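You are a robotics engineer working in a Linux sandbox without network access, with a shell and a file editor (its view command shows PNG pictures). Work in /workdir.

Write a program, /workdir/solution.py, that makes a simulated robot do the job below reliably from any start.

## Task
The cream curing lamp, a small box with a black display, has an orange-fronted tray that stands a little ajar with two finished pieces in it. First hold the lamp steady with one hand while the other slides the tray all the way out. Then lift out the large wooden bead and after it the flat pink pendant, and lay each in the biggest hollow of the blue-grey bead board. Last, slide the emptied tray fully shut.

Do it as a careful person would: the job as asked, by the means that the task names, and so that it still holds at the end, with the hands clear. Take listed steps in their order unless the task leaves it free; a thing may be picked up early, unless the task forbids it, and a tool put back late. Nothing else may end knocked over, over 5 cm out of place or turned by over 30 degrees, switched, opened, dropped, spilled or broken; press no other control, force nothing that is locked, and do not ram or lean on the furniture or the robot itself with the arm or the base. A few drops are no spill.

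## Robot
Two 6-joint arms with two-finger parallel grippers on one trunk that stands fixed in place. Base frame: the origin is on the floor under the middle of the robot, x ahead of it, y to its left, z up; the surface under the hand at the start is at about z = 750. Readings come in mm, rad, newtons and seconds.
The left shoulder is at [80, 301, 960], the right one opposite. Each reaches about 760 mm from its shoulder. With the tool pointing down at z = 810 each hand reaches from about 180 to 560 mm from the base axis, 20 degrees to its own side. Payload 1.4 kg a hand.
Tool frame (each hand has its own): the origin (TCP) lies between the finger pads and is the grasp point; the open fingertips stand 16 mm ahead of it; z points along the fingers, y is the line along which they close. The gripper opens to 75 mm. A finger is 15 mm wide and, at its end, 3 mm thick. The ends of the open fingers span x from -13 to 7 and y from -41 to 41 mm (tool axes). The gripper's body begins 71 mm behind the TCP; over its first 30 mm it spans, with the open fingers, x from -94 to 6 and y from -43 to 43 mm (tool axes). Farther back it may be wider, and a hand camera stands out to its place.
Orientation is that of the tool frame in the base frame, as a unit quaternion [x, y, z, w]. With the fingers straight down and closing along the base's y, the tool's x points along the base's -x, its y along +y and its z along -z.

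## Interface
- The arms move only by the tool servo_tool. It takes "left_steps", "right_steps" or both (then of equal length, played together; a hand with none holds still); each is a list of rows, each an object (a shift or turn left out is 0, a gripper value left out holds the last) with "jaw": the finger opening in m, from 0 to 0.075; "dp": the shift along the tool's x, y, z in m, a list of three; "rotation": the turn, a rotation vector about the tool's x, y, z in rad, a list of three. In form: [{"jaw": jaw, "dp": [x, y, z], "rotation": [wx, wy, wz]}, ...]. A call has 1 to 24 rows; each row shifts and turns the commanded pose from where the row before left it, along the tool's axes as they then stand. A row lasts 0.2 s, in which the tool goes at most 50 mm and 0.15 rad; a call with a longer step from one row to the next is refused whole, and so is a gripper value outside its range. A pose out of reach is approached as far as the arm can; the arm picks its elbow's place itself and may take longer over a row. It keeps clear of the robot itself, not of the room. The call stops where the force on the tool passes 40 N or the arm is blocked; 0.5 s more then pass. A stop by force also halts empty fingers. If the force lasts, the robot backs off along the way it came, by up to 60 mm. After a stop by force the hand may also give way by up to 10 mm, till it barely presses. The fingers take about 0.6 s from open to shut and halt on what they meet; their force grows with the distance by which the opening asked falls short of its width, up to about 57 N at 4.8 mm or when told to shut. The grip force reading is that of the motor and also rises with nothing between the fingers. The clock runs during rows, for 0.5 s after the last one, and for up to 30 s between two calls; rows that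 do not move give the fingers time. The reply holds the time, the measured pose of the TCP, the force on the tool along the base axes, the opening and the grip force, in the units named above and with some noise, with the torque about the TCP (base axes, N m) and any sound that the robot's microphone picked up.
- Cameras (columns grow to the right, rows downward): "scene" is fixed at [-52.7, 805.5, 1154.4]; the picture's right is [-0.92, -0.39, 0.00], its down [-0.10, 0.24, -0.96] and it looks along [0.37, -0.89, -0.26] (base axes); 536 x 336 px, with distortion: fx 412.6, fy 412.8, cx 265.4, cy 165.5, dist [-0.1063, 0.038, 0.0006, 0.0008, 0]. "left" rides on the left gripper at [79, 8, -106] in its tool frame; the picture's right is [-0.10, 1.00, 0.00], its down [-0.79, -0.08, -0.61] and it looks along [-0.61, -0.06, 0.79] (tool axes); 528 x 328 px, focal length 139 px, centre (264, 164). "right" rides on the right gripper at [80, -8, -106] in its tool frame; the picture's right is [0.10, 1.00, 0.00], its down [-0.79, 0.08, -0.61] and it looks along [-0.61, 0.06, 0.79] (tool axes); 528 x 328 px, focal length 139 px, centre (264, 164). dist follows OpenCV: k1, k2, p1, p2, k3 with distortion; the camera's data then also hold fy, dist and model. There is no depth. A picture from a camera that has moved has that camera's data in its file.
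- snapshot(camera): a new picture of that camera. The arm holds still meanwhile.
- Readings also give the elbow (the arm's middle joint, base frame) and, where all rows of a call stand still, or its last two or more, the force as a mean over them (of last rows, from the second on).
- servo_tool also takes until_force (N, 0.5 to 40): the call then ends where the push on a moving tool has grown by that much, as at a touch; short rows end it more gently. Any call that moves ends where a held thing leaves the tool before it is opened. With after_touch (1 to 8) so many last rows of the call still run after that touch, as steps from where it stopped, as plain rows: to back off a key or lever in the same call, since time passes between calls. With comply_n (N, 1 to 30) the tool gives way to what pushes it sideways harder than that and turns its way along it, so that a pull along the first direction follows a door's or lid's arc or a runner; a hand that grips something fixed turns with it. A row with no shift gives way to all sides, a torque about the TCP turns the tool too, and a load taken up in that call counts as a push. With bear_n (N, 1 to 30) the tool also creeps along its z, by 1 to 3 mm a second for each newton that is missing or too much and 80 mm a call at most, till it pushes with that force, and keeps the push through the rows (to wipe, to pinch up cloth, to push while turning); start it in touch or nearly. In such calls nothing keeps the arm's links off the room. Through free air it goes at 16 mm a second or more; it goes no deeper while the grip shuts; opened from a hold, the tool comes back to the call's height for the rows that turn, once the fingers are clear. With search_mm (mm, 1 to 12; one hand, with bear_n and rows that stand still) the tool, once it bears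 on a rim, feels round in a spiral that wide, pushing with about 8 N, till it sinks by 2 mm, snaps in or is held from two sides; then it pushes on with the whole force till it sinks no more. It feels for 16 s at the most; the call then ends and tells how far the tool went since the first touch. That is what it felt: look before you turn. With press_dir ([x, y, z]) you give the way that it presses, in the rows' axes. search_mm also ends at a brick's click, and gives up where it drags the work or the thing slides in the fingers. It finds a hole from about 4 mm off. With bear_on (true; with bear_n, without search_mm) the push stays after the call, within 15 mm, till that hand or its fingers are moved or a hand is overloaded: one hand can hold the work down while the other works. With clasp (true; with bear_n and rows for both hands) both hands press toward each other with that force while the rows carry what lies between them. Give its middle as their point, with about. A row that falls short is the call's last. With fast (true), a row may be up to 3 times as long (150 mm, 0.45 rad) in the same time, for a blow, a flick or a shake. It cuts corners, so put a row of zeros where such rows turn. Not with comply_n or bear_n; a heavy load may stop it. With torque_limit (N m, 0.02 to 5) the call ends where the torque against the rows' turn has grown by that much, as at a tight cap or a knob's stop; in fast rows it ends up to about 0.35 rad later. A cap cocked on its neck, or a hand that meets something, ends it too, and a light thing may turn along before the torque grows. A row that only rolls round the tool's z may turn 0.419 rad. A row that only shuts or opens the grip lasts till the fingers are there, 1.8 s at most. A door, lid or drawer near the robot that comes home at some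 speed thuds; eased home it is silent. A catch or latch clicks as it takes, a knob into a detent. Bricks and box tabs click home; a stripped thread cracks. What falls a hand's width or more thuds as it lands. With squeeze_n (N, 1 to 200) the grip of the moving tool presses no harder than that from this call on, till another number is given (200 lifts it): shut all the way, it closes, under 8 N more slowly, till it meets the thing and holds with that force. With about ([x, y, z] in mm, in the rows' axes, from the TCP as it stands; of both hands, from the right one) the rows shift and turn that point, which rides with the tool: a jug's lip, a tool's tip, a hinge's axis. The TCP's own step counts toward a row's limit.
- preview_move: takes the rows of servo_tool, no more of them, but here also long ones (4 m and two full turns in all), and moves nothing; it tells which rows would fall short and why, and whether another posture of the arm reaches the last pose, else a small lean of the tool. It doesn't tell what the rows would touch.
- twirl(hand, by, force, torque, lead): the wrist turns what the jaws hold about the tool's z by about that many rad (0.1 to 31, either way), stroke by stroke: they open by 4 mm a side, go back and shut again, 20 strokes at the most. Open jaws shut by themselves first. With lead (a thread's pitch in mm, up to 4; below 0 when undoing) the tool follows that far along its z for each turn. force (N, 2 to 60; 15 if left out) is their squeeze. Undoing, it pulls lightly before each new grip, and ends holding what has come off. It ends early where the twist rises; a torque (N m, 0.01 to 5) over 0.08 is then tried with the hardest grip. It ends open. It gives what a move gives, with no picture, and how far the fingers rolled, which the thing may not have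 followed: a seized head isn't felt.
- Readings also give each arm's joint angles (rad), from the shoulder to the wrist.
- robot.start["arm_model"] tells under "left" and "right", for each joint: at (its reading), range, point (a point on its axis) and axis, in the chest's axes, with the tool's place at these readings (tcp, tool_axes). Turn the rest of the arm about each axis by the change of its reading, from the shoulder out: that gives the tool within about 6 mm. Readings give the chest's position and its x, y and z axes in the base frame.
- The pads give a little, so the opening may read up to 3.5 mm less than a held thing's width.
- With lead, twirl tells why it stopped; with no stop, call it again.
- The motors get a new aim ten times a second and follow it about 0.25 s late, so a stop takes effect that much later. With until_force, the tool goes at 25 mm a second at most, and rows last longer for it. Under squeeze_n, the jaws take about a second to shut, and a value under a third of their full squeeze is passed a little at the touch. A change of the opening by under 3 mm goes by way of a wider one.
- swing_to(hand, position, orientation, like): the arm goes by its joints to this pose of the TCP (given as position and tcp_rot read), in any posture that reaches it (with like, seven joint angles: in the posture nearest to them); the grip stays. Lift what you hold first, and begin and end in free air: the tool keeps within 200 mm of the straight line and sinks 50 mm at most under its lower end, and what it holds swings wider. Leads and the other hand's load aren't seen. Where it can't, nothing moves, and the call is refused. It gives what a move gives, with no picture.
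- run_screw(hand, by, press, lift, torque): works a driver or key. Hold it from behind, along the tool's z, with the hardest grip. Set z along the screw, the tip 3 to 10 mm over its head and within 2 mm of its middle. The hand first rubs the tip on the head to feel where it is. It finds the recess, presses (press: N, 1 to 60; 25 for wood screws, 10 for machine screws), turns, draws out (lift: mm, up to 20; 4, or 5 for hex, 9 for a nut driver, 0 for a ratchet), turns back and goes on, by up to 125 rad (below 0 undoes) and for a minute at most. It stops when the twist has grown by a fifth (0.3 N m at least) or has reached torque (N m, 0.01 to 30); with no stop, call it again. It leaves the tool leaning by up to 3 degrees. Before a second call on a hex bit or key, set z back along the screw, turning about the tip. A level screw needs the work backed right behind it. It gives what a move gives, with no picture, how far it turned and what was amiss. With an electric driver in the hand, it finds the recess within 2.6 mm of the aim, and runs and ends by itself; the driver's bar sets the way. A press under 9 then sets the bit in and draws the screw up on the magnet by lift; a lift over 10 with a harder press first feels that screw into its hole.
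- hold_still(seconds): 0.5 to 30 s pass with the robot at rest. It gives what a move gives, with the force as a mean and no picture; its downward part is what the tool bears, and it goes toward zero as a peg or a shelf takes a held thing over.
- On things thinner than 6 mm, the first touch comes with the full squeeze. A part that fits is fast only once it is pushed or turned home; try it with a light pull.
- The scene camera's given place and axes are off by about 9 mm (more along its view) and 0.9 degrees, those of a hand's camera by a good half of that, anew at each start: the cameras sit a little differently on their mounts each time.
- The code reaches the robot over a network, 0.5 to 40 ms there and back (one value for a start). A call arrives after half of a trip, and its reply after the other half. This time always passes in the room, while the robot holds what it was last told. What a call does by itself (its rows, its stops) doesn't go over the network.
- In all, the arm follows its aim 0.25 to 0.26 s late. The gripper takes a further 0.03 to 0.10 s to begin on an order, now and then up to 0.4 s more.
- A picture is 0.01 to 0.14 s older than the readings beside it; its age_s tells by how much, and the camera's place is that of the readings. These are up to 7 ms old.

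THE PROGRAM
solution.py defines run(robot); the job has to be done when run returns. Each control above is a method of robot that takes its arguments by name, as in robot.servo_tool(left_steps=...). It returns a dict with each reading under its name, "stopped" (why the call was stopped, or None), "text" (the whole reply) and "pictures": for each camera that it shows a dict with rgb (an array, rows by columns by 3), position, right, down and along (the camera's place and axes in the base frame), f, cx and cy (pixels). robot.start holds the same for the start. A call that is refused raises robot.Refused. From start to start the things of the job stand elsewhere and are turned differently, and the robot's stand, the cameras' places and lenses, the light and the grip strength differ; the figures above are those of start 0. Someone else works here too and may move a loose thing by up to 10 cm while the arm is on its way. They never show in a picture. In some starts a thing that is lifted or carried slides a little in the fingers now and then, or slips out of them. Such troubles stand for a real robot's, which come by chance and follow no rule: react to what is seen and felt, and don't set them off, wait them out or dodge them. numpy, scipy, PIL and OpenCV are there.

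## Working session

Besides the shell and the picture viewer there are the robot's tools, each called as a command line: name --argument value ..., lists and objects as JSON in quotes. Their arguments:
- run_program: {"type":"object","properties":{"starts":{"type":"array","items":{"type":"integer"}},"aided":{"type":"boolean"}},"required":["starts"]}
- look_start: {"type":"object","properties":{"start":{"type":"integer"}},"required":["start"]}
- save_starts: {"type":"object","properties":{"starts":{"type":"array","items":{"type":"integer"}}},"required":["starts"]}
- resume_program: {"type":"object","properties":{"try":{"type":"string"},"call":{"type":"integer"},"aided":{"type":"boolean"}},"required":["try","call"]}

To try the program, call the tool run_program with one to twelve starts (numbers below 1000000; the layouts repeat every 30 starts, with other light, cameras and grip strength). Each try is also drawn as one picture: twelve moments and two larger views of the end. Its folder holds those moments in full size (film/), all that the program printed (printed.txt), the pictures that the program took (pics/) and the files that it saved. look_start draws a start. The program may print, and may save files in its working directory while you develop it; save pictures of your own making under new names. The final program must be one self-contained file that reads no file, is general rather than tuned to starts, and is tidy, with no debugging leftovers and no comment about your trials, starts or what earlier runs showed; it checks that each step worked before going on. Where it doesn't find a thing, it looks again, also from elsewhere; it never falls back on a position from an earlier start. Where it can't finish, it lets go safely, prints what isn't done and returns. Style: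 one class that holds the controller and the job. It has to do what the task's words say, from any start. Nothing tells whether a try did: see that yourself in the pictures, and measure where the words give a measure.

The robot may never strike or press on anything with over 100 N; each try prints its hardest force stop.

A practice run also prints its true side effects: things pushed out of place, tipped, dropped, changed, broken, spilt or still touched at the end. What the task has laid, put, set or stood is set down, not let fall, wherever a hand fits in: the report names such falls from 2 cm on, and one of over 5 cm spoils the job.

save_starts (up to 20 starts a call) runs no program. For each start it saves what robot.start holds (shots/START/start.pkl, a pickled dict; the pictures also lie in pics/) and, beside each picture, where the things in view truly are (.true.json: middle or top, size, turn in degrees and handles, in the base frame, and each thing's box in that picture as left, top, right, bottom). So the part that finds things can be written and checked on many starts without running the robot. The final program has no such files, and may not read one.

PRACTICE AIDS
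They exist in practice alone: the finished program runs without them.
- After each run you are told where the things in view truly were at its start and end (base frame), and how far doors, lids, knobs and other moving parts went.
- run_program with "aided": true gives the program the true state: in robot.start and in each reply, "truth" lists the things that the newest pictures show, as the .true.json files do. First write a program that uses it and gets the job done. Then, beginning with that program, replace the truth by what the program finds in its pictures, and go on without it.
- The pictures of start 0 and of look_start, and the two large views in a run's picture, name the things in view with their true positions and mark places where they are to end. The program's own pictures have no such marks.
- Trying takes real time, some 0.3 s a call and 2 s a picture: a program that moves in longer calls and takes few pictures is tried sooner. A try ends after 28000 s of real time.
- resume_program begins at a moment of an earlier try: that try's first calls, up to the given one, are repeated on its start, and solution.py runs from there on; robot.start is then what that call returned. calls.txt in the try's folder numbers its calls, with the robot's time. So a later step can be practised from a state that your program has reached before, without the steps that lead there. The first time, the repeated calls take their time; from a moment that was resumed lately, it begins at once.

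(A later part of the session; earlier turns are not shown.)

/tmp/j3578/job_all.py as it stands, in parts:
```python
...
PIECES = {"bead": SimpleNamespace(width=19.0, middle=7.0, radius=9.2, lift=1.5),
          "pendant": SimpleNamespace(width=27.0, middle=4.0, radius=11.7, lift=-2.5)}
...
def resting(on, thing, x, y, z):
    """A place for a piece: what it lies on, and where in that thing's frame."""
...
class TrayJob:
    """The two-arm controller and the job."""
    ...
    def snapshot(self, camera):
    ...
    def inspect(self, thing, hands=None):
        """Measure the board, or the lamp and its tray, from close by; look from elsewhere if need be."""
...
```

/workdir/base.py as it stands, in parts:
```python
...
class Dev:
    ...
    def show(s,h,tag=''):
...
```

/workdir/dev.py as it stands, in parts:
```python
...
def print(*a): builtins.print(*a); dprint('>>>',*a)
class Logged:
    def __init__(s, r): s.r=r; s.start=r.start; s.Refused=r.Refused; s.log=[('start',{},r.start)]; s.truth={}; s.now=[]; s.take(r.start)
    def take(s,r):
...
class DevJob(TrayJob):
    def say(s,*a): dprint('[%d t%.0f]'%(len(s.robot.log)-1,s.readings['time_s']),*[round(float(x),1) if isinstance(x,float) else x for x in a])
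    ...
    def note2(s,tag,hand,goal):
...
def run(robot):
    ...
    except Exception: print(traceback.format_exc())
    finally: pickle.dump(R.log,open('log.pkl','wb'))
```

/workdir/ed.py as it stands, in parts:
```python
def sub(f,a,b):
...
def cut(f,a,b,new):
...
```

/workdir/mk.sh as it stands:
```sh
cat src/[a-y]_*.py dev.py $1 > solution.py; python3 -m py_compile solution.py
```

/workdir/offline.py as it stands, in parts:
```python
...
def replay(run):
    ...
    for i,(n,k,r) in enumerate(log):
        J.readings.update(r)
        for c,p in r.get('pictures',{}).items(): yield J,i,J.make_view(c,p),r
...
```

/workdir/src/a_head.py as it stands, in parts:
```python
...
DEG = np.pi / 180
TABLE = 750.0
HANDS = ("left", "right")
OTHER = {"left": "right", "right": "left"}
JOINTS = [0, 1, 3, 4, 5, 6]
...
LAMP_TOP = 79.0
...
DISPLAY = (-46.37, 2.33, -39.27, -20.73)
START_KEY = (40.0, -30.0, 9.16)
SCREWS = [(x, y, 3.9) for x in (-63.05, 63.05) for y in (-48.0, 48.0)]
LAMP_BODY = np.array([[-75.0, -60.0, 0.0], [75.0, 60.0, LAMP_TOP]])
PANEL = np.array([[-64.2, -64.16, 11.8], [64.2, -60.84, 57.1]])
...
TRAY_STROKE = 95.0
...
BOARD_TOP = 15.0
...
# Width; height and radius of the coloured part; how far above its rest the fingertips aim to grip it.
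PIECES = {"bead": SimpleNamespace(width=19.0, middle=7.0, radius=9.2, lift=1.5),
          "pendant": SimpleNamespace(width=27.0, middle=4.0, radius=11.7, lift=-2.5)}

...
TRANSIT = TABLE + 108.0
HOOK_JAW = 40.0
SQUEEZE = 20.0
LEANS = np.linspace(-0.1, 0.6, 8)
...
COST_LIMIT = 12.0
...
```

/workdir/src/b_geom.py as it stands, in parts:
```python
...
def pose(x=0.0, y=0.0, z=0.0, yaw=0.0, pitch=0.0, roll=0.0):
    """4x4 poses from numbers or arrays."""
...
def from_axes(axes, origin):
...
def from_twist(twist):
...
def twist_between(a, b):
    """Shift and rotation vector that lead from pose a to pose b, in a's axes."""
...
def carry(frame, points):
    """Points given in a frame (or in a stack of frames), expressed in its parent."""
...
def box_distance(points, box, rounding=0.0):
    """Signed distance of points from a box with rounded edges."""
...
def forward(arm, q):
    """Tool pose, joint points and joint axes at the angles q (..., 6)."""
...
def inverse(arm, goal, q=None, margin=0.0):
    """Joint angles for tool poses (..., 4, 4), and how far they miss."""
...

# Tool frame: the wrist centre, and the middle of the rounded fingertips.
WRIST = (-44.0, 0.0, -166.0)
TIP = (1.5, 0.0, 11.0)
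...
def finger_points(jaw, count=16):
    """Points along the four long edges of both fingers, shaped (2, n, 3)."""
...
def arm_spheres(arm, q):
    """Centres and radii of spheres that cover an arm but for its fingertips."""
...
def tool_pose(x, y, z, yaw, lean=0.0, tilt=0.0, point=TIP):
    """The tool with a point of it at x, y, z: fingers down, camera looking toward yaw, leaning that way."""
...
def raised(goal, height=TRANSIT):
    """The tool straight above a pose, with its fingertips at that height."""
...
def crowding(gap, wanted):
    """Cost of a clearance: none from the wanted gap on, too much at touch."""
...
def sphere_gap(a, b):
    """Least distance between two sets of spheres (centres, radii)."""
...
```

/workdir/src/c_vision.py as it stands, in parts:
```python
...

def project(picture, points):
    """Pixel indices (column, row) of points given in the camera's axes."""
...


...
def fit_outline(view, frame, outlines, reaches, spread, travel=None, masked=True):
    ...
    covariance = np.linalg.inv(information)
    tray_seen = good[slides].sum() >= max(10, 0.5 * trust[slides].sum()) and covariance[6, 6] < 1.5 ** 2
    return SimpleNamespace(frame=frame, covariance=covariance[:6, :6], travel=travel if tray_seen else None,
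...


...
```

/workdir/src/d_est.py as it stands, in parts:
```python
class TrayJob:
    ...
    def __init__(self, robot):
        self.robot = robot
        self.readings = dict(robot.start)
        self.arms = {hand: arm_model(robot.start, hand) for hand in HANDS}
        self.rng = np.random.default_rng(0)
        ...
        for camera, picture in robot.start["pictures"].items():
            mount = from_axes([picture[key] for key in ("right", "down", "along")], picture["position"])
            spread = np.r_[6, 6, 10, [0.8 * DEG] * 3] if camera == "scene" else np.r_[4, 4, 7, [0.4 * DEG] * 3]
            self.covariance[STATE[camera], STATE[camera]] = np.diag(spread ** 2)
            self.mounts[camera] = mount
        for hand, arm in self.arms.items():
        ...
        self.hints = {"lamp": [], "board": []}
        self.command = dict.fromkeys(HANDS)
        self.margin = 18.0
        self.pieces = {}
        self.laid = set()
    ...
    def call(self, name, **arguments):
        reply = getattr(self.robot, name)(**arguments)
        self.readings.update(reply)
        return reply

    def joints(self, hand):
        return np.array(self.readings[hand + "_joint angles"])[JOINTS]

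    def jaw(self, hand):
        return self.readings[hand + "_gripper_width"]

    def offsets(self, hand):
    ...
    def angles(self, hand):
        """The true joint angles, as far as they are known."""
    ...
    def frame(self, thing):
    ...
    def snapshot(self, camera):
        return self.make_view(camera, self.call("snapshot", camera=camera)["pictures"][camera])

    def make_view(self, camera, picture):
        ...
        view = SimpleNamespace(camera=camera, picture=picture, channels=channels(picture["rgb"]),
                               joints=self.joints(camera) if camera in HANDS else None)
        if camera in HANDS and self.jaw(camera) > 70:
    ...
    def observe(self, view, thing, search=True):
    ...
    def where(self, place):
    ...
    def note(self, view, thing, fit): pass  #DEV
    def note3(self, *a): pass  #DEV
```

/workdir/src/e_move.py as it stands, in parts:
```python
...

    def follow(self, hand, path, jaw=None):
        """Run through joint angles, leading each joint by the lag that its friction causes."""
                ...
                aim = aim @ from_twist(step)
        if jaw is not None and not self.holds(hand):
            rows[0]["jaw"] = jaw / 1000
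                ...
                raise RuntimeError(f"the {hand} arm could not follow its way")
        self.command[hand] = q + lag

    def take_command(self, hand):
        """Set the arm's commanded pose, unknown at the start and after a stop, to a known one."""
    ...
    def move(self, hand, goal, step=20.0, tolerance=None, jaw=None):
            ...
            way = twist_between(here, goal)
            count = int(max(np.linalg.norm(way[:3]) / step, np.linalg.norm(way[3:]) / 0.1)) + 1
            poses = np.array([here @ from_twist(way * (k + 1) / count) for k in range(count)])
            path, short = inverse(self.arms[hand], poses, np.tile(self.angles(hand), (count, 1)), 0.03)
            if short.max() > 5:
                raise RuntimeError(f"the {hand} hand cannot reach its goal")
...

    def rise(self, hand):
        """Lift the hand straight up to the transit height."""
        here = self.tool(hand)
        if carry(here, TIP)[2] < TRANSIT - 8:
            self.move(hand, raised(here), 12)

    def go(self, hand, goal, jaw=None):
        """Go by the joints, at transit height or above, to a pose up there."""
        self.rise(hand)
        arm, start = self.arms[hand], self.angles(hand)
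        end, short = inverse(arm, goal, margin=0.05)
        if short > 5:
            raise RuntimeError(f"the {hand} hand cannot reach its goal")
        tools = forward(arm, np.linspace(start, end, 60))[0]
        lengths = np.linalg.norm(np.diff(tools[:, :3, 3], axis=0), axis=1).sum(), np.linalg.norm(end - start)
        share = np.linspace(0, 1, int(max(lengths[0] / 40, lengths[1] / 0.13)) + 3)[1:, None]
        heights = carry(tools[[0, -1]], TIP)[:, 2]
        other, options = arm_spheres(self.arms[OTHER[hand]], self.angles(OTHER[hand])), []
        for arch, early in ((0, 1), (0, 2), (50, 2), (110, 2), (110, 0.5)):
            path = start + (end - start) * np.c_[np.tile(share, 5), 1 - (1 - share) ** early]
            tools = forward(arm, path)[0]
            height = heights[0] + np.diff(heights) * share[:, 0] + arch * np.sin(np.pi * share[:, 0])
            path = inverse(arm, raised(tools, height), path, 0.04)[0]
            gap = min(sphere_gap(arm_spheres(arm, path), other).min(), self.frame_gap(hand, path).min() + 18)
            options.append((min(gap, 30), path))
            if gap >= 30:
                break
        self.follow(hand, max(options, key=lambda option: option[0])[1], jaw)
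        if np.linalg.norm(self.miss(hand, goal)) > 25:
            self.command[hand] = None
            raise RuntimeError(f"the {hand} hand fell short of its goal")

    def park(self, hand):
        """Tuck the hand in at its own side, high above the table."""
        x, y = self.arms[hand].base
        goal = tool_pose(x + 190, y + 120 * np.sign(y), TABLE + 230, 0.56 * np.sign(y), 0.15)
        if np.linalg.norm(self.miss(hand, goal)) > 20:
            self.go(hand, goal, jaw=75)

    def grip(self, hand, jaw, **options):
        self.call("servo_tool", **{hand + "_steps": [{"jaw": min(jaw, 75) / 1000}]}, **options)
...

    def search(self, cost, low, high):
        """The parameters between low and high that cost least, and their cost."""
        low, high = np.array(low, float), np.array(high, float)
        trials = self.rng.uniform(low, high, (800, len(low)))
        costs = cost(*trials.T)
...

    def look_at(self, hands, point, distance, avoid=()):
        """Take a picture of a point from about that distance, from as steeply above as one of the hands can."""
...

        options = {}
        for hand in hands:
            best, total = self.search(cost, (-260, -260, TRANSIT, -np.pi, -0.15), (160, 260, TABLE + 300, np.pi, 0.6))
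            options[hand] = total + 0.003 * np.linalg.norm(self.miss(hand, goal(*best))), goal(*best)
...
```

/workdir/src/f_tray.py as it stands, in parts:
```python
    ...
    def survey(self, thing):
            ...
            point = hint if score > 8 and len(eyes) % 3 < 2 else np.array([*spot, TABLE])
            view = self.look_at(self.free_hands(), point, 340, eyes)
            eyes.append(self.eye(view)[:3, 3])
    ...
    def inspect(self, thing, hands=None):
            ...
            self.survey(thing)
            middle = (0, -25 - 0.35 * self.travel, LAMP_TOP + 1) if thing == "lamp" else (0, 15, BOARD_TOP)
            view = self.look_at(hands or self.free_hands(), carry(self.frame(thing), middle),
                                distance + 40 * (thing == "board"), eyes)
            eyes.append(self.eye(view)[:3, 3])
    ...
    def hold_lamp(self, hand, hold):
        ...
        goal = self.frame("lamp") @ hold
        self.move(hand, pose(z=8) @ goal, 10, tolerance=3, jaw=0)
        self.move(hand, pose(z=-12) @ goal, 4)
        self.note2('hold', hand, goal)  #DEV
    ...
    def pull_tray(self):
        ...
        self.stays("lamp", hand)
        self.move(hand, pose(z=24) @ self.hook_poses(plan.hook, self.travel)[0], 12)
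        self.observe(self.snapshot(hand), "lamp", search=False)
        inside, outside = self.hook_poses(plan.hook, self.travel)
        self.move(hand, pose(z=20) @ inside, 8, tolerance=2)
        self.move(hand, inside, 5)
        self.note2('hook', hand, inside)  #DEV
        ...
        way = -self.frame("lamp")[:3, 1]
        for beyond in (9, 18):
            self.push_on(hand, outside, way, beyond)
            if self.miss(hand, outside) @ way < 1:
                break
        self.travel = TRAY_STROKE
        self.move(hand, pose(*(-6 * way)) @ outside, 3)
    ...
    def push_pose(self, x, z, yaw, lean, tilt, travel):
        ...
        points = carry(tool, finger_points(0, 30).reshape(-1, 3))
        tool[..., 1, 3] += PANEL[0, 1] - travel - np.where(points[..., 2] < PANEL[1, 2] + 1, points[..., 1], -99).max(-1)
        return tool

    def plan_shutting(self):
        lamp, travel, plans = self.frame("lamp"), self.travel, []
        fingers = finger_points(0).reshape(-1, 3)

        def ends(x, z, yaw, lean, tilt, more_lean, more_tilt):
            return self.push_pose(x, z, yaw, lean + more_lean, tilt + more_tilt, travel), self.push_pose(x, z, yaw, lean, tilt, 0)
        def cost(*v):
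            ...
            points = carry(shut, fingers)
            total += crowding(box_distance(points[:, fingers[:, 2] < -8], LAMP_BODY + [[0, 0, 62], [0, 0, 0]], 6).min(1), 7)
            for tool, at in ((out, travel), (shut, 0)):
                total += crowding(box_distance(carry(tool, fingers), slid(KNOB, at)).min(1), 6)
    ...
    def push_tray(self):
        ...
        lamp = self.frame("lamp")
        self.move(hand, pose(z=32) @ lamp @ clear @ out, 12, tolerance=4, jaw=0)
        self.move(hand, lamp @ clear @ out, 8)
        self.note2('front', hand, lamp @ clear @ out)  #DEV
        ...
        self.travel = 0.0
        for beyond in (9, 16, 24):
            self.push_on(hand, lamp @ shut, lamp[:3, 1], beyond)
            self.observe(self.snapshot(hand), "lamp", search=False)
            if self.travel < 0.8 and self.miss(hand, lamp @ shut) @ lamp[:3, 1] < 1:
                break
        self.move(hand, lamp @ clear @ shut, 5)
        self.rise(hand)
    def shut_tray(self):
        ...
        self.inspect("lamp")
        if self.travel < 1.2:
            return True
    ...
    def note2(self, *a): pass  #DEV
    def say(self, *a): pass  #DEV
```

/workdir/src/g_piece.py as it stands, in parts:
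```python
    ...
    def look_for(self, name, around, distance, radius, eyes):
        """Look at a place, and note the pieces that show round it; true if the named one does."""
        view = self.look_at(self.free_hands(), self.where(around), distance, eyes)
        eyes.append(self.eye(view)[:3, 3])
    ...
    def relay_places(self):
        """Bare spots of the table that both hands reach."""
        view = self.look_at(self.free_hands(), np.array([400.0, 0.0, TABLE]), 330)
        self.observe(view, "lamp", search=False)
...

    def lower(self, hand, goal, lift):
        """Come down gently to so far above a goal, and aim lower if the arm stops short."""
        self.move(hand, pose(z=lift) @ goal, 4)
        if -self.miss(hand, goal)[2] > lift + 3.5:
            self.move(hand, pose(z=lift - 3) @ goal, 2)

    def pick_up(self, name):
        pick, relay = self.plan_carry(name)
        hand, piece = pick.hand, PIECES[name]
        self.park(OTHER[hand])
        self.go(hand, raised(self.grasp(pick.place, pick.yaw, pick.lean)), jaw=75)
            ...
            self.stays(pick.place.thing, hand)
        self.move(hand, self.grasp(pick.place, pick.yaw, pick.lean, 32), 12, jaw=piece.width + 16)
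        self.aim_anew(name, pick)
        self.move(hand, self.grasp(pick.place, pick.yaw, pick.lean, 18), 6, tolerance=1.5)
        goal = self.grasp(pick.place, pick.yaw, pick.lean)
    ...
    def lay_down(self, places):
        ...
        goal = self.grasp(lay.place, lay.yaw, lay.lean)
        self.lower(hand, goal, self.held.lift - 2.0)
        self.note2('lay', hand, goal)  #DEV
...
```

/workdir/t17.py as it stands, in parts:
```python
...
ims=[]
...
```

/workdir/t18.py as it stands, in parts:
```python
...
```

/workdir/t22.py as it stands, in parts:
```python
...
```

```bash
cd /workdir; sed -n '44,62p' runs/012_start27/calls.txt | tr '\n' ';'; python3 t22.py 012_start27 61 78 | cut -c1-170; cat > m2.py <<'E'
def dev_main(J): pass
def run(robot):
    r=robot.snapshot(camera='scene'); r2=robot.snapshot(camera='right')
    print([(t['name'][-5:],t['centre'],t.get('yaw'),t.get('tilt'),t.get('now')) for t in r['truth']+r2['truth'] if t['name'] in('uv resin lamp','uv resin lamp plug','uv resin lamp cord','uv lamp tray')])
E
sh mk.sh m2.py
```

```text
44 78.7 s servo_tool;45 80.1 s servo_tool;46 82.0 s servo_tool;47 83.5 s servo_tool;48 85.5 s servo_tool;49 90.2 s servo_tool;50 90.2 s snapshot;51 92.1 s servo_tool;52 92.1 s snapshot;53 93.4 s servo_tool;54 95.1 s servo_tool;55 96.6 s servo_tool;56 97.5 s servo_tool;57 98.9 s servo_tool;58 100.9 s servo_tool;59 103.2 s servo_tool;60 103.2 s snapshot;61 105.5 s servo_tool;62 108.8 s servo_tool;61 servo_tool [('left_steps', 16)] l [ 271.1 -348.3  231.4] F [-1.3 -0.5 -1.1] r [-131.3  389.6  230.1] F [ 1.1  0.  -1.8] gap 473
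62 servo_tool [('right_steps', 19)] l [ 271.1 -348.3  231.4] F [-2.1 -1.7  1.2] r [ -20.4 -115.1  111.3] F [ 1.8 12.7 -2.9] gap 235
63 snapshot [('camera', 'right')] l [ 271.1 -348.3  231.4] F [-2.1 -1.7  1.2] r [ -20.4 -115.1  111.3] F [ 1.8 12.7 -2.9] gap 235
66 servo_tool [('right_steps', 6)] l [ 270.8 -348.8  231.3] F [-2.3 -1.2  0.8] r [ -22.3 -117.6   51.5] F [1.3 4.7 1.6] gap 253
67 snapshot [('camera', 'right')] l [ 270.8 -348.8  231.3] F [-2.3 -1.2  0.8] r [ -22.3 -117.6   51.5] F [1.3 4.7 1.6] gap 253
70 servo_tool [('right_steps', 3)] l [ 271.2 -349.2  230.7] F [-1.8 -0.9  0.6] r [ -23.2 -117.1   36.2] F [-0.2  0.9  1.7] gap 260
71 servo_tool [('right_steps', 4)] l [ 271.2 -349.2  230.7] F [-1.2 -1.9  1.5] r [ -23.4 -115.9   20.1] F [ 0.1 -0.2  2.4] gap 267
73 servo_tool [('right_steps', 1)] l [ 271.3 -349.   230.4] F [-1.8 -1.5  1.8] r [ -23.8 -116.7   19. ] F [ 0.2 -0.1  1.4] gap 268
75 servo_tool [('right_steps', 5)] l [ 271.7 -349.2  230.4] F [-2.2 -1.4 -0.3] r [ -24.4 -118.2   36. ] F [-0.1 -1.7 -2. ] gap 261
76 servo_tool [('right_steps', 7)] l [ 271.7 -349.2  230.4] F [-1.3 -1.3  0.9] r [ -23.8 -119.   112.9] F [-0.2 -2.  -1.4] gap 237
77 servo_tool [('right_steps', 20)] l [ 271.7 -349.2  230.4] F [-1.8 -1.5  0.1] r [-153.3  354.7  110.3] F [-5.  -1.8  0.2] gap 480
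78 snapshot [('camera', 'right')] l [ 271.7 -349.2  230.4] F [-1.8 -1.5  0.1] r [-153.3  354.7  110.3] F [-5.  -1.8  0.2] gap 480
```

resume_program --try "012_start27" --call 45 --aided true

```text
start 27: the program ran to its end; ended at 80 s after 2 calls; force stops 0; side effects: uv tray is still touched; picture: runs/015_start27/film.png
truly, at the start (base frame, mm): uv resin lamp middle [322.0, -11.0, 790.0], turned 153.0 degrees; uv lamp tray middle [341.0, 27.0, 768.0], slid to 20.0 (shut 0.0, open 95.0); large wooden bead middle [361.0, 17.0, 771.0], turned 153.0 degrees; near bead board big well top [274.0, -395.0, 754.0], turned -180.0 degrees; resin pendant middle [325.0, 29.0, 766.0], turned 153.0 degrees; uv lamp start key middle [300.0, 34.0, 829.0], slid to -0.0 (shut 0.0, open 2.0); uv resin lamp plug middle [281.0, -137.0, 771.0], turned -134.0 degrees; white triangle scoop middle [368.0, -307.0, 770.0], turned 26.0 degrees; uv resin lamp cord middle [303.0, -133.0, 770.0]; near bead board middle [274.0, -350.0, 757.0], turned -180.0 degrees; clear elastic spool middle [175.0, -332.0, 770.0], turned 180.0 degrees; metal bangle middle [555.0, -117.0, 753.0], turned -135.0 degrees; cleaner start key middle [660.0, -224.0, 801.0], slid to -0.0 (shut 0.0, open 2.0); pouch drawstring middle [211.0, -540.0, 753.0]; long steel tweezers middle [530.0, -531.0, 780.0], turned 2.0 degrees; resin pendant middle [613.0, -41.0, 752.0], turned -105.0 degrees
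truly, at the end (base frame, mm): uv resin lamp middle [322.0, -10.0, 790.0], turned 153.0 degrees; uv lamp tray middle [376.0, 93.0, 768.0], slid to 95.0 (shut 0.0, open 95.0); large wooden bead middle [395.0, 83.0, 771.0], turned 153.0 degrees; near bead board big well top [274.0, -395.0, 754.0], turned -180.0 degrees; resin pendant middle [360.0, 96.0, 766.0], turned 153.0 degrees; uv lamp start key middle [300.0, 35.0, 829.0], slid to -0.0 (shut 0.0, open 2.0); uv resin lamp cord middle [303.0, -133.0, 770.0]; uv resin lamp plug middle [281.0, -137.0, 771.0], turned -134.0 degrees; resin pendant middle [613.0, -41.0, 752.0], turned -105.0 degrees; metal bangle middle [555.0, -117.0, 753.0], turned -135.0 degrees; resin pendant middle [645.0, -24.0, 752.0], turned -130.0 degrees; white triangle scoop middle [368.0, -307.0, 770.0], turned 26.0 degrees; cleaner start key middle [660.0, -224.0, 801.0], slid to -0.0 (shut 0.0, open 2.0); near bead board middle [274.0, -350.0, 757.0], turned -180.0 degrees
truly, parts that move: uv lamp tray slides from 0 (shut) to 95 (open) mm: 20 at the start, 20 to 95 on the way, 95 at the end; uv lamp start key slides from 0 (shut) to 2 (open) mm: -0 at the start, -0 to -0 on the way, -0 at the end; cleaner start key slides from 0 (shut) to 2 (open) mm: -0 at the start, -0 to -0 on the way, -0 at the end; tweezer arm turns from 0 (shut) to 8 (open) degrees: -0 at the start, -0 to -0 on the way, -0 at the end; dial turns from 0 (shut) to 355 (open) degrees: 0 at the start, 0 to 0 on the way, 0 at the end
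[(' lamp', [322.0, -10.0, 790.0], 153.0, 0, None), (' tray', [376.0, 93.0, 768.0], None, None, 95.0), (' cord', [303.0, -133.0, 770.0], None, None, None), (' plug', [281.0, -137.0, 771.0], -134.0, 1, None), (' lamp', [322.0, -10.0, 790.0], 153.0, 0, None), (' tray', [376.0, 93.0, 768.0], None, None, 95.0), (' cord', [303.0, -133.0, 770.0], None, None, None), (' plug', [281.0, -137.0, 771.0], -134.0, 1, None)]
```

resume_program --try "012_start27" --call 46 --aided true

```text
start 27: the program ran to its end; ended at 82 s after 2 calls; force stops 0; side effects: uv lamp plug tipped; uv lamp plug was pushed out of place; wood bead is still touched; uv tray is still touched; picture: runs/016_start27/film.png
truly, at the start (base frame, mm): uv resin lamp middle [322.0, -11.0, 790.0], turned 153.0 degrees; uv lamp tray middle [341.0, 27.0, 768.0], slid to 20.0 (shut 0.0, open 95.0); large wooden bead middle [361.0, 17.0, 771.0], turned 153.0 degrees; near bead board big well top [274.0, -395.0, 754.0], turned -180.0 degrees; resin pendant middle [325.0, 29.0, 766.0], turned 153.0 degrees; uv lamp start key middle [300.0, 34.0, 829.0], slid to -0.0 (shut 0.0, open 2.0); uv resin lamp plug middle [281.0, -137.0, 771.0], turned -134.0 degrees; white triangle scoop middle [368.0, -307.0, 770.0], turned 26.0 degrees; uv resin lamp cord middle [303.0, -133.0, 770.0]; near bead board middle [274.0, -350.0, 757.0], turned -180.0 degrees; clear elastic spool middle [175.0, -332.0, 770.0], turned 180.0 degrees; metal bangle middle [555.0, -117.0, 753.0], turned -135.0 degrees; cleaner start key middle [660.0, -224.0, 801.0], slid to -0.0 (shut 0.0, open 2.0); pouch drawstring middle [211.0, -540.0, 753.0]; long steel tweezers middle [530.0, -531.0, 780.0], turned 2.0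 degrees; resin pendant middle [613.0, -41.0, 752.0], turned -105.0 degrees
truly, at the end (base frame, mm): uv resin lamp middle [321.0, -10.0, 790.0], turned 152.0 degrees; uv lamp tray middle [375.0, 92.0, 768.0], slid to 93.7 (shut 0.0, open 95.0); large wooden bead middle [395.0, 82.0, 770.0], turned 152.0 degrees; near bead board big well top [274.0, -395.0, 754.0], turned -180.0 degrees; resin pendant middle [360.0, 95.0, 765.0], turned 152.0 degrees; uv lamp start key middle [300.0, 35.0, 829.0], slid to -0.0 (shut 0.0, open 2.0); uv resin lamp plug middle [280.0, -101.0, 774.0], turned 137.0 degrees; uv resin lamp cord middle [301.0, -136.0, 763.0]; resin pendant middle [613.0, -41.0, 752.0], turned -105.0 degrees; metal bangle middle [555.0, -117.0, 753.0], turned -135.0 degrees; resin pendant middle [645.0, -24.0, 752.0], turned -130.0 degrees; white triangle scoop middle [368.0, -307.0, 770.0], turned 26.0 degrees; cleaner start key middle [660.0, -224.0, 801.0], slid to -0.0 (shut 0.0, open 2.0); near bead board middle [274.0, -350.0, 757.0], turned -180.0 degrees
truly, parts that move: uv lamp tray slides from 0 (shut) to 95 (open) mm: 20 at the start, 20 to 95 on the way, 93.7 at the end; uv lamp start key slides from 0 (shut) to 2 (open) mm: -0 at the start, -0 to -0 on the way, -0 at the end; cleaner start key slides from 0 (shut) to 2 (open) mm: -0 at the start, -0 to -0 on the way, -0 at the end
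[(' lamp', [321.0, -10.0, 790.0], 152.0, 1, None), (' tray', [375.0, 92.0, 768.0], None, None, 93.7), (' plug', [280.0, -101.0, 774.0], 137.0, 173, None), (' cord', [301.0, -136.0, 763.0], None, None, None), (' lamp', [321.0, -10.0, 790.0], 152.0, 1, None), (' tray', [375.0, 92.0, 768.0], None, None, 93.7), (' plug', [280.0, -101.0, 774.0], 137.0, 173, None), (' cord', [301.0, -136.0, 763.0], None, None, None)]
```

```bash
cd /workdir; cp -r src src_bak2; cat > /tmp/e.py <<'E'
import sys; sys.path.insert(0,'/workdir')
from ed import *
# ---- joints from the picture
sub('d_est.py','''        return self.make_view(camera, self.call("snapshot", camera=camera)["pictures"][camera])
''','''        picture = self.call("snapshot", camera=camera)["pictures"][camera]
        if camera in HANDS:
            # The arm may have crept on since its last readings; the picture tells where to.
            tool = camera_pose(picture) @ np.linalg.inv(self.mounts[camera])
            self.joints[camera] = inverse(self.arms[camera], tool, self.joints[camera])[0]
        return self.make_view(camera, picture)
''')
sub('d_est.py','''        self.readings.update(reply)
        return reply

    def joints(self, hand):
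        return np.array(self.readings[hand + "_joint angles"])[JOINTS]

    def jaw(self, hand):
        return self.readings[hand + "_gripper_width"]
''','''        self.read(reply)
        return reply

    def read(self, reply):
        self.readings.update(reply)  #DEV
        for hand in HANDS:
            if hand + "_joint angles" in reply:
                self.joints[hand] = np.array(reply[hand + "_joint angles"])[JOINTS]
                self.jaws[hand] = reply[hand + "_gripper_width"]
''')
sub('d_est.py','''        self.readings = dict(robot.start)
''','''        self.readings = {}  #DEV
        self.joints, self.jaws = {}, {}
        self.read(robot.start)
''')
sub('d_est.py','''            mount = from_axes([picture[key] for key in ("right", "down", "along")], picture["position"])
''','')
sub('d_est.py','self.mounts[camera] = mount','self.mounts[camera] = camera_pose(picture)')
sub('d_est.py','''        self.command = dict.fromkeys(HANDS)
''','''        self.command = dict.fromkeys(HANDS)
        self.sides = {hand: np.zeros(6) for hand in HANDS}
''')
sub('d_est.py','joints=self.joints(camera) if camera in HANDS else None','joints=self.joints.get(camera)')
sub('c_vision.py','''def project(picture, points):''','''def camera_pose(picture):
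    return from_axes([picture[key] for key in ("right", "down", "along")], picture["position"])


def project(picture, points):''')
sub('c_vision.py','covariance[6, 6] < 1.5 ** 2','covariance[6, 6] < 2.0 ** 2')
# ---- motion
cut('e_move.py','    def follow(self','        if jaw is not None and not self.holds','''    def follow(self, hand, path, jaw=None, slack=False):
        """Run through joint angles, leading each joint by the lag that its friction causes unless it is to go slack."""
        arm, q = self.arms[hand], self.joints[hand]
        if self.command[hand] is None:
            self.take_command(hand)
        drag, sag = joint_lags(arm, q)
        side = self.sides[hand]
        extra = np.clip(self.command[hand] - q - sag - side * drag, -drag, drag)
        aim, rows = forward(arm, self.command[hand])[0], []
        for target in np.asarray(path) - self.offsets(hand):
            drag, sag = joint_lags(arm, target)
            turned = np.clip(side + 4 * (target - q) / drag, -1, 1)
            extra = extra * np.exp(-np.abs(target - q) / (15 * DEG) - 0.35 * np.abs(turned - side))
            side, q = turned * (not slack), target
            lag = sag + side * drag + extra * (not slack)
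            goal = forward(arm, q + lag)[0]
            step = twist_between(aim, goal)
            for left in range(int(max(np.linalg.norm(step[:3]) / 48, np.linalg.norm(step[3:]) / 0.145)) + 1, 0, -1):
                step = twist_between(aim, goal) / left
                rows.append({"dp": (step[:3] / 1000).tolist(), "rotation": step[3:].tolist()})
                aim = aim @ from_twist(step)
        before = self.joints[hand], self.command[hand], self.sides[hand]  #DEV
''')
sub('e_move.py','''        self.command[hand] = q + lag
''','''        self.command[hand], self.sides[hand] = q + lag, side
        self.note4(hand, before, np.asarray(path) - self.offsets(hand), slack)  #DEV
''')
sub('e_move.py','''        self.command[hand] = q

''','''        self.command[hand], self.sides[hand] = q, np.zeros(6)

    def relax(self, hand):
        """Stop leading the joints, so that the hand stays where it is and presses on nothing."""
        self.follow(hand, [self.angles(hand)], slack=True)

''')
sub('e_move.py','''            count = int(max(np.linalg.norm(way[:3]) / step, np.linalg.norm(way[3:]) / 0.1)) + 1
            poses = np.array([here @ from_twist(way * (k + 1) / count) for k in range(count)])
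            path, short = inverse(self.arms[hand], poses, np.tile(self.angles(hand), (count, 1)), 0.03)
''','''            shares = eased(max(np.linalg.norm(way[:3]) / step, np.linalg.norm(way[3:]) / 0.1))
            poses = np.array([here @ from_twist(way * share) for share in shares])
            path, short = inverse(self.arms[hand], poses, np.tile(self.angles(hand), (len(poses), 1)), 0.03)
''')
cut('e_move.py','    def rise(self','    def park(self','''    def rise(self, hand):
        """Lift the hand to the transit height: straight up, or drawing in if the arm is too short for that."""
        here, arm = self.tool(hand), self.arms[hand]
        if carry(here, TIP)[2] < TRANSIT - 8:
            goals = pose(*np.outer(arm.base - here[:2, 3], [0, 0.03, 0.06, 0.1])) @ raised(here)
            short = inverse(arm, goals, np.tile(self.angles(hand), (len(goals), 1)), 0.03)[1]
            self.move(hand, goals[np.argmax(short < 2)], 12)

    def go(self, hand, goal, jaw=None):
        """Go by the joints to a pose at transit height or above, on a way that bends round the other arm."""
        def path(bend, shares):
            return start + (end - start) * shares[:, None] + bend[..., None, :] * np.sin(np.pi * shares)[:, None]

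        def cost(*bend):
            bend = np.stack(bend, -1)
            q = path(bend, np.linspace(0, 1, 16)[1:-1])
            spheres = arm_spheres(arm, q)
            lowest = np.minimum((spheres[0][..., 2] - spheres[1]).min(-1), carry(forward(arm, q)[0], TIP)[..., 2])
            total = crowding(sphere_gap(spheres, other), 45) + crowding(self.frame_gap(hand, q), self.margin)
            total += crowding(lowest - TRANSIT + 30, 25) + crowding(np.minimum(q - arm.limits[0], arm.limits[1] - q).min(-1), 0.04)
            return (total.mean(-1) + total.max(-1)) / 2 + (bend ** 2).sum(-1)

        self.rise(hand)
        arm, start = self.arms[hand], self.angles(hand)
        end, short = inverse(arm, goal, margin=0.05)
        if short > 5:
            raise RuntimeError(f"the {hand} hand cannot reach its goal")
        other, bend = arm_spheres(self.arms[OTHER[hand]], self.angles(OTHER[hand])), np.zeros(6)
        total = cost(*bend)
        if total > 0.3:
            widest = np.array([0.5, 0.7, 0.7, 0.4, 0.01, 0.8])
            other_bend, other_total = self.search(cost, -widest, widest, 300)
            self.say('bend', hand, total, other_total, other_bend)  #DEV
            if other_total < total:
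                bend, total = other_bend, other_total
        if total > COST_LIMIT:
            raise RuntimeError(f"the {hand} hand has no free way to its goal")
        q = path(bend, np.linspace(0, 1, 40))
        lengths = (np.linalg.norm(np.diff(points, axis=0), axis=1).sum() for points in (forward(arm, q)[0][:, :3, 3] / 40, q / 0.13))
        self.follow(hand, path(bend, eased(max(lengths) + 1)), jaw)
        if np.linalg.norm(self.miss(hand, goal)) > 25:
            self.command[hand] = None
            raise RuntimeError(f"the {hand} hand fell short of its goal")

''')
sub('e_move.py','def search(self, cost, low, high):','def search(self, cost, low, high, count=800):')
sub('e_move.py','(800, len(low))','(count, len(low))')
cut('e_move.py','    def look_at(self','        options = {}','''    def blindness(self, hand, tools, points):
        """Cost of tool poses for each of the points that the hand's camera would not show."""
        eyes = tools @ self.mounts[hand]
        total = 0.0
        for point in points:
            right, down, ahead = np.einsum("...i,...ij->j...", point - eyes[..., :3, 3], eyes[..., :3, :3])
            off = np.maximum(np.abs(np.arctan2(down, ahead) - SIGHT) - 0.3, np.abs(np.arctan2(right, ahead)) - 0.9)
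            total += np.maximum(np.clip(off / 0.12, 0, 1), self.hidden(point, eyes[..., :3, 3]))
        return total / len(points)

    def look_at(self, hands, points, distance, avoid=()):
        """Take a picture of some points from about that distance, from as steeply above as one of the hands can."""
        def goal(x, y, z, yaw, lean):
            return tool_pose(middle[0] + x, middle[1] + y, z, yaw, lean)

        def cost(*v):
            tool = goal(*v)
            eye = tool @ self.mounts[hand]
            ray = middle - eye[:, :3, 3]
            right, down, ahead = np.einsum("ni,nij->jn", ray, eye[:, :3, :3])
            length = np.linalg.norm(ray, axis=1)
            total = 25 * (np.arctan2(down, ahead) - SIGHT) ** 2 + 6 * np.arctan2(right, ahead) ** 2
            total += 12 * np.log(length / distance) ** 2 + 3 * np.arccos(-ray[:, 2] / length) ** 2
            total += 0.1 * (3 - np.einsum("nij,ij->n", tool[:, :3, :3], self.tool(hand)[:3, :3]))
            for earlier in avoid:
                total += 4 * np.exp(-((eye[:, :3, 3] - earlier) ** 2).sum(1) / 90 ** 2)
            return total + 6 * self.blindness(hand, tool, points) + self.strain(hand, tool)

        middle = np.mean(points, 0)
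''')
sub('e_move.py','(-260, -260, TRANSIT, -np.pi, -0.15), (160, 260,','(-260, -260, TRANSIT, -np.pi, -0.15), (200, 260,')
sub('a_head.py','''HOOK_JAW = 40.0
SQUEEZE = 20.0''','''# Where a hand camera sees best, past its fingers: the angle downward from its axis.
SIGHT = -0.47
HOOK_JAW = 40.0
SQUEEZE = 12.0''')
sub('a_head.py','''START_KEY = (''','''LAMP_MARKS = [(-22.0, -30.0, LAMP_TOP + 1), (40.0, -30.0, LAMP_TOP + 1), (0.0, 40.0, LAMP_TOP + 1)]
START_KEY = (''')
sub('a_head.py','lift=1.5','lift=3.5')
sub('a_head.py','lift=-2.5','lift=0.5')
sub('b_geom.py','''# Tool frame: the wrist centre''','''def joint_lags(arm, q):
    """By how much the joints trail their command: by friction, either way, and by the arm's weight."""
    reach = np.linalg.norm(forward(arm, q)[0][:2, 3] - arm.base)
    drag = np.array([0.15, 0.15 + reach / 900, 0.05 + reach / 1600, 0.2, 0.25, 0.25])
    sag = np.array([0.0, 0.0, -reach / 2500, 0.0, 0.0, 0.0])
    return drag * DEG, sag * DEG


def eased(steps):
    """Shares of a way of so many steps that set off and arrive slowly."""
    return (1 - np.cos(np.linspace(0, np.pi, int(1.3 * steps) + 2)[1:])) / 2


# Tool frame: the wrist centre''')
# ---- tray
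sub('f_tray.py','self.look_at(self.free_hands(), point, 340, eyes)','self.look_at(self.free_hands(), [point], 340, eyes)')
sub('f_tray.py','''            middle = (0, -25 - 0.35 * self.travel, LAMP_TOP + 1) if thing == "lamp" else (0, 15, BOARD_TOP)
            view = self.look_at(hands or self.free_hands(), carry(self.frame(thing), middle),
''','''            front = [(x, PANEL[0, 1] - self.travel - 1, z) for x, z in ((-55, 56), (0, 40), (55, 56))]
            marks = LAMP_MARKS + front if thing == "lamp" else [(0, 15, BOARD_TOP)]
            view = self.look_at(hands or self.free_hands(), carry(self.frame(thing), marks),
''')
sub('f_tray.py','''        self.move(hand, pose(z=8) @ goal, 10, tolerance=3, jaw=0)
''','''        self.grip(hand, 0)
        self.move(hand, pose(z=14) @ goal, 10, tolerance=3)
''')
sub('f_tray.py','''        self.move(hand, pose(z=24) @ self.hook_poses(plan.hook, self.travel)[0], 12)
''','''        self.move(hand, pose(z=32) @ self.hook_poses(plan.hook, self.travel)[0], 12)
''')
sub('f_tray.py','''        self.move(hand, pose(z=20) @ inside, 8, tolerance=2)
''','''        self.move(hand, pose(z=22) @ inside, 6, tolerance=2)
''')
sub('f_tray.py','''        for beyond in (9, 18):
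            self.push_on(hand, outside, way, beyond)
            if self.miss(hand, outside) @ way < 1:
                break
''','''        under_way = inside @ from_twist(twist_between(inside, outside) * min(0.8, 24 / (TRAY_STROKE - self.travel)))
        self.move(hand, under_way, 4)
        self.note2('under way', hand, under_way)  #DEV
        if self.miss(hand, under_way) @ way > 10:
            self.relax(hand)
            raise RuntimeError("the tray does not slide")
        for beyond in (6, 12):
            self.push_on(hand, outside, way, beyond)
            if self.miss(hand, outside) @ way < 0:
                break
''')
sub('f_tray.py','''        tool[..., 1, 3] += PANEL[0, 1] - travel - np.where(points[..., 2] < PANEL[1, 2] + 1, points[..., 1], -99).max(-1)
''','''        before = (points[..., 2] < PANEL[1, 2] + 1) & (np.abs(points[..., 0]) < PANEL[1, 0] + 1)
        tool[..., 1, 3] += PANEL[0, 1] - travel - np.where(before, points[..., 1], -99).max(-1)
''')
sub('f_tray.py','''        fingers = finger_points(0).reshape(-1, 3)

        def ends''','''        fingers = finger_points(0, 30).reshape(-1, 3)

        def ends''')
sub('f_tray.py','''            total += crowding(box_distance(points[:, fingers[:, 2] < -8], LAMP_BODY + [[0, 0, 62], [0, 0, 0]], 6).min(1), 7)
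''','''            shielded = (points[..., 2] < PANEL[1, 2] + 6) & (np.abs(points[..., 0]) < PANEL[1, 0] + 1)
            total += crowding(np.where(shielded, 99, box_distance(points, LAMP_BODY, 6)).min(1), 7)
            total += ((PANEL[0, 1] - carry(shut, TIP)[:, 1]) / 12) ** 2
            total += 3 * self.blindness(hand, raised(lamp @ pose(y=-14) @ out), carry(lamp, LAMP_MARKS))
''')
sub('f_tray.py','''        self.move(hand, pose(z=32) @ lamp @ clear @ out, 12, tolerance=4, jaw=0)
''','''        self.grip(hand, 0)
        self.move(hand, pose(z=36) @ lamp @ clear @ out, 12, tolerance=4)
''')
sub('f_tray.py','''        for beyond in (9, 16, 24):
            self.push_on(hand, lamp @ shut, lamp[:3, 1], beyond)
            self.observe(self.snapshot(hand), "lamp", search=False)
            if self.travel < 0.8 and self.miss(hand, lamp @ shut) @ lamp[:3, 1] < 1:
                break
''','''        for beyond in (5, 10):
            self.push_on(hand, lamp @ shut, lamp[:3, 1], beyond)
            if self.miss(hand, lamp @ shut) @ lamp[:3, 1] < 0:
                break
''')
sub('f_tray.py','self.travel < 1.2','self.travel < 1.5')
sub('f_tray.py','''    def say(self, *a): pass  #DEV
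''','''    def say(self, *a): pass  #DEV
    def note4(self, *a): pass  #DEV
''')
# ---- pieces
sub('g_piece.py','self.look_at(self.free_hands(), self.where(around), distance, eyes)','self.look_at(self.free_hands(), [self.where(around) + [0, 0, 4]], distance, eyes)')
sub('g_piece.py','np.array([400.0, 0.0, TABLE]), 330)','np.array([[400.0, 0.0, TABLE]]), 330)')
cut('g_piece.py','    def lower(self','    def pick_up','''    def lower(self, hand, goal, lift):
        """Come down in shrinking steps to so far above a goal, and rest there without pressing."""
        self.move(hand, pose(z=lift + 6) @ goal, 4)
        for _ in range(3):
            if -self.miss(hand, goal)[2] > lift + 1.0:
                self.move(hand, pose(z=lift) @ goal, 1.5)
                self.note2('lower', hand, goal)  #DEV
        self.relax(hand)

''')
sub('g_piece.py','pick.lean, 18), 6, tolerance=1.5)','pick.lean, 20), 6, tolerance=2)')
sub('g_piece.py','pick.lean, 32), 12','pick.lean, 36), 12')
sub('g_piece.py','self.held.lift - 2.0','self.held.lift')
import re,glob
for f in glob.glob('/workdir/src/*.py')+['/workdir/dev.py']+glob.glob('/workdir/t2[2-9].py')+['/workdir/offline.py','/workdir/t5.py','/workdir/t17.py','/workdir/t18.py']:
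    s=open(f).read(); t=re.sub(r'\b(self|s|J)\.joints\(([^()]*)\)',r'\1.joints[\2]',s); t=re.sub(r'\b(self|s|J)\.jaw\(([^()]*)\)',r'\1.jaws[\2]',t); t=t.replace('J.readings.update(r)','J.read(r)')
    if t!=s: open(f,'w').write(t)
s=open('/workdir/dev.py').read()
s=s.replace("    def note3(","""    def note4(s,hand,before,path,slack):
        s.robot.moves.append(dict(i=len(s.robot.log)-1,hand=hand,q0=before[0],c0=before[1],s0=before[2],path=path,slack=slack,q=s.joints[hand],c=s.command[hand],s=s.sides[hand],off=s.offsets(hand).copy(),held=bool(s.holds(hand)),lamp=s.frame('lamp')))
    def note3(""").replace("s.truth={};","s.truth={}; s.moves=[];").replace("finally: pickle.dump(R.log,open('log.pkl','wb'))","finally: pickle.dump(R.log,open('log.pkl','wb')); pickle.dump(R.moves,open('moves.pkl','wb'))")
open('/workdir/dev.py','w').write(s)
E
python3 /tmp/e.py && sh mk.sh m1.py && grep -n "joints(\|\.jaw(" solution.py; cat t5.py
```

```text
from offline import *
from cam import load
np.set_printoptions(precision=2)
def setup(s):
    d,T=load(s); F=true_frames(T); J=TrayJob(SimpleNamespace(start=d))
    for k in F: J.state[STATE[k]][:4]=*F[k][:3,3],np.arctan2(F[k][1,0],F[k][0,0]); J.found.add(k)
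    if 'board' not in F:
        w=tr(T,'near bead board big well'); f=pose(*w['top'][:2],750,w['yaw']*DEG)@pose(y=-44.8); J.state[STATE['board']][:4]=*f[:3,3],w['yaw']*DEG; J.found.add('board')
    J.travel=tr(T,'uv lamp tray')['now']; return J,T
if __name__=='__main__':
  for s in map(int,sys.argv[1:]):
    J,T=setup(s); t=time.time()
    try:
        p=J.plan_opening(); o='%.1f %s'%(p.cost,p.puller[0])
    except RuntimeError as e: o=str(e)
    J.travel=95; S=[]; J.say=lambda *a:S.append('%.1f'%a[1])
    try: J.plan_shutting()
    except RuntimeError as e: S.append(str(e))
    J.pieces={'bead':resting('tray','lamp',-22,-117,14),'pendant':resting('tray','lamp',15,-115,14)}; J.pieces['pendant'].loop=np.pi/2
    line=f'{s} open {o} shut {S}'
    for name in PIECES:
        picks=[p for h in HANDS for p in J.grasps(h,name,[J.pieces[name]])]; lays=[p for h in HANDS for p in J.grasps(h,name,J.hollow_places(name))]
        d=J.pair(picks,lays)
        line+=f' | {name} '+' '.join('%.1f'%min(p.cost for p in L if p.hand==h) for L in (picks,lays) for h in HANDS)+(' => %s %.1f/%.1f %.1f/%.1f'%(d[0].hand[0],d[0].cost,d[0].lean,d[1].cost,d[1].lean) if d else ' RELAY')
        J.pieces[name]=(d[1] if d else min(lays,key=lambda l:l.cost)).place
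    print(line,'t%.1f'%(time.time()-t))
```

```bash
cd /workdir; cat > fake.py <<'E'
"""kinematic dry run of the whole job with the true places"""
from offline import *
from t5 import setup
class Fake(TrayJob):
    def say(s,*a): s.said.append(a)
    def call(s,name,**k):
        s.calls+=1
        for h in HANDS:
            for w in k.get(h+'_steps',[]):
                if 'jaw' in w: s.jaws[h]=max(w['jaw']*1000,PIECES[s.cur].width-1.5 if 'squeeze_n' in k else 0)
                if 'dp' in w:
                    s.cmd[h]=s.cmd.get(h,forward(s.arms[h],s.joints[h])[0])@from_twist(np.r_[np.array(w['dp'])*1000,w['rotation']])
                    s.joints[h]=inverse(s.arms[h],s.cmd[h],s.joints[h])[0]; s.t+=.2
                    s.gap=min(s.gap,sphere_gap(*(arm_spheres(s.arms[x],s.joints[x]) for x in HANDS))); s.fg=min(s.fg,s.frame_gap(h,s.joints[h]))
        s.t+=.6
        return {'stopped':None,'text':''}
    def snapshot(s,c): return SimpleNamespace(camera=c,joints=s.joints.get(c))
    def observe(s,view,thing,search=True):
        if view.camera in HANDS and thing=='lamp': s.blind.append(float(s.blindness(view.camera,s.tool(view.camera),carry(s.frame('lamp'),LAMP_MARKS))))
        return SimpleNamespace(sure=True,travel=s.travel)
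    def see_piece(s,view,name,near,radius): return s.pieces.get(name)
    def aim_anew(s,name,pick): s.cur=name; return True
    def find_things(s):
        s.inspect('board')
        for h in('right','left'): s.inspect('lamp',[h])
        return True
    def open_tray(s):
        r=TrayJob.open_tray(s)
        if r: s.pieces={'bead':resting('tray','lamp',-22,-117,14),'pendant':resting('tray','lamp',15,-115,14)}; s.pieces['pendant'].loop=np.pi/2
        return r
    def relay_places(s): return [resting('table','table',x,y,0) for x,y in((360,-60),(430,-50),(420,0))]
job_all.joint_lags=lambda arm,q:(np.full(6,1e-5),np.zeros(6))
for st in map(int,sys.argv[1:]):
    J,T=setup(st); J.__class__=Fake; J.robot.Refused=KeyError; J.said=[]; J.calls=0; J.cmd={}; J.t=0; J.gap=J.fg=999; J.blind=[]; t=time.time()
    print(st,end=' '); J.run()
    print('   calls',J.calls,'t%.0f cpu%.0f gap %.0f frame %.0f'%(J.t,time.time()-t,J.gap,J.fg),'|',*[' '.join('%.1f'%x if isinstance(x,float) else x[:5] for x in a if isinstance(x,(str,float)))+';' for a in J.said if a[0]!='bend' or a[3]>1.5],'blind',sum(b>.3 for b in J.blind),flush=True)
E
export OMP_NUM_THREADS=1; timeout 500 python3 fake.py 0 27
```

```text
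0 Trouble: the hand does not rest on the lamp.
Trouble: the hand does not rest on the lamp.
Trouble: the hand does not rest on the lamp.
Trouble: the hand does not rest on the lamp.
Trouble: the hand does not rest on the lamp.
Trouble: the hand does not rest on the lamp.
Not done: slide the tray out; lay the bead in the big hollow; lay the pendant in the big hollow; shut the tray; see that the bead still lies in the big hollow; see that the pendant still lies in the big hollow.
   calls 51 t88 cpu19 gap 136 frame 85 | plan 1.3 right 0.1; plan 1.3 right 0.1; plan 1.2 right 0.1; plan 1.3 right 0.2; plan 1.2 right 0.1; plan 1.4 right 0.2; blind 0
27 Trouble: the hand does not rest on the lamp.
Trouble: the hand does not rest on the lamp.
Trouble: the hand does not rest on the lamp.
Trouble: the hand does not rest on the lamp.
Trouble: the hand does not rest on the lamp.
Trouble: the hand does not rest on the lamp.
Not done: slide the tray out; lay the bead in the big hollow; lay the pendant in the big hollow; shut the tray; see that the bead still lies in the big hollow; see that the pendant still lies in the big hollow.
   calls 57 t129 cpu20 gap 171 frame 48 | plan 0.2 left 0.1; plan 0.2 left 0.1; plan 0.2 left 0.1; plan 0.2 left 0.0; plan 0.3 left 0.1; plan 0.2 left 0.1; blind 0
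```

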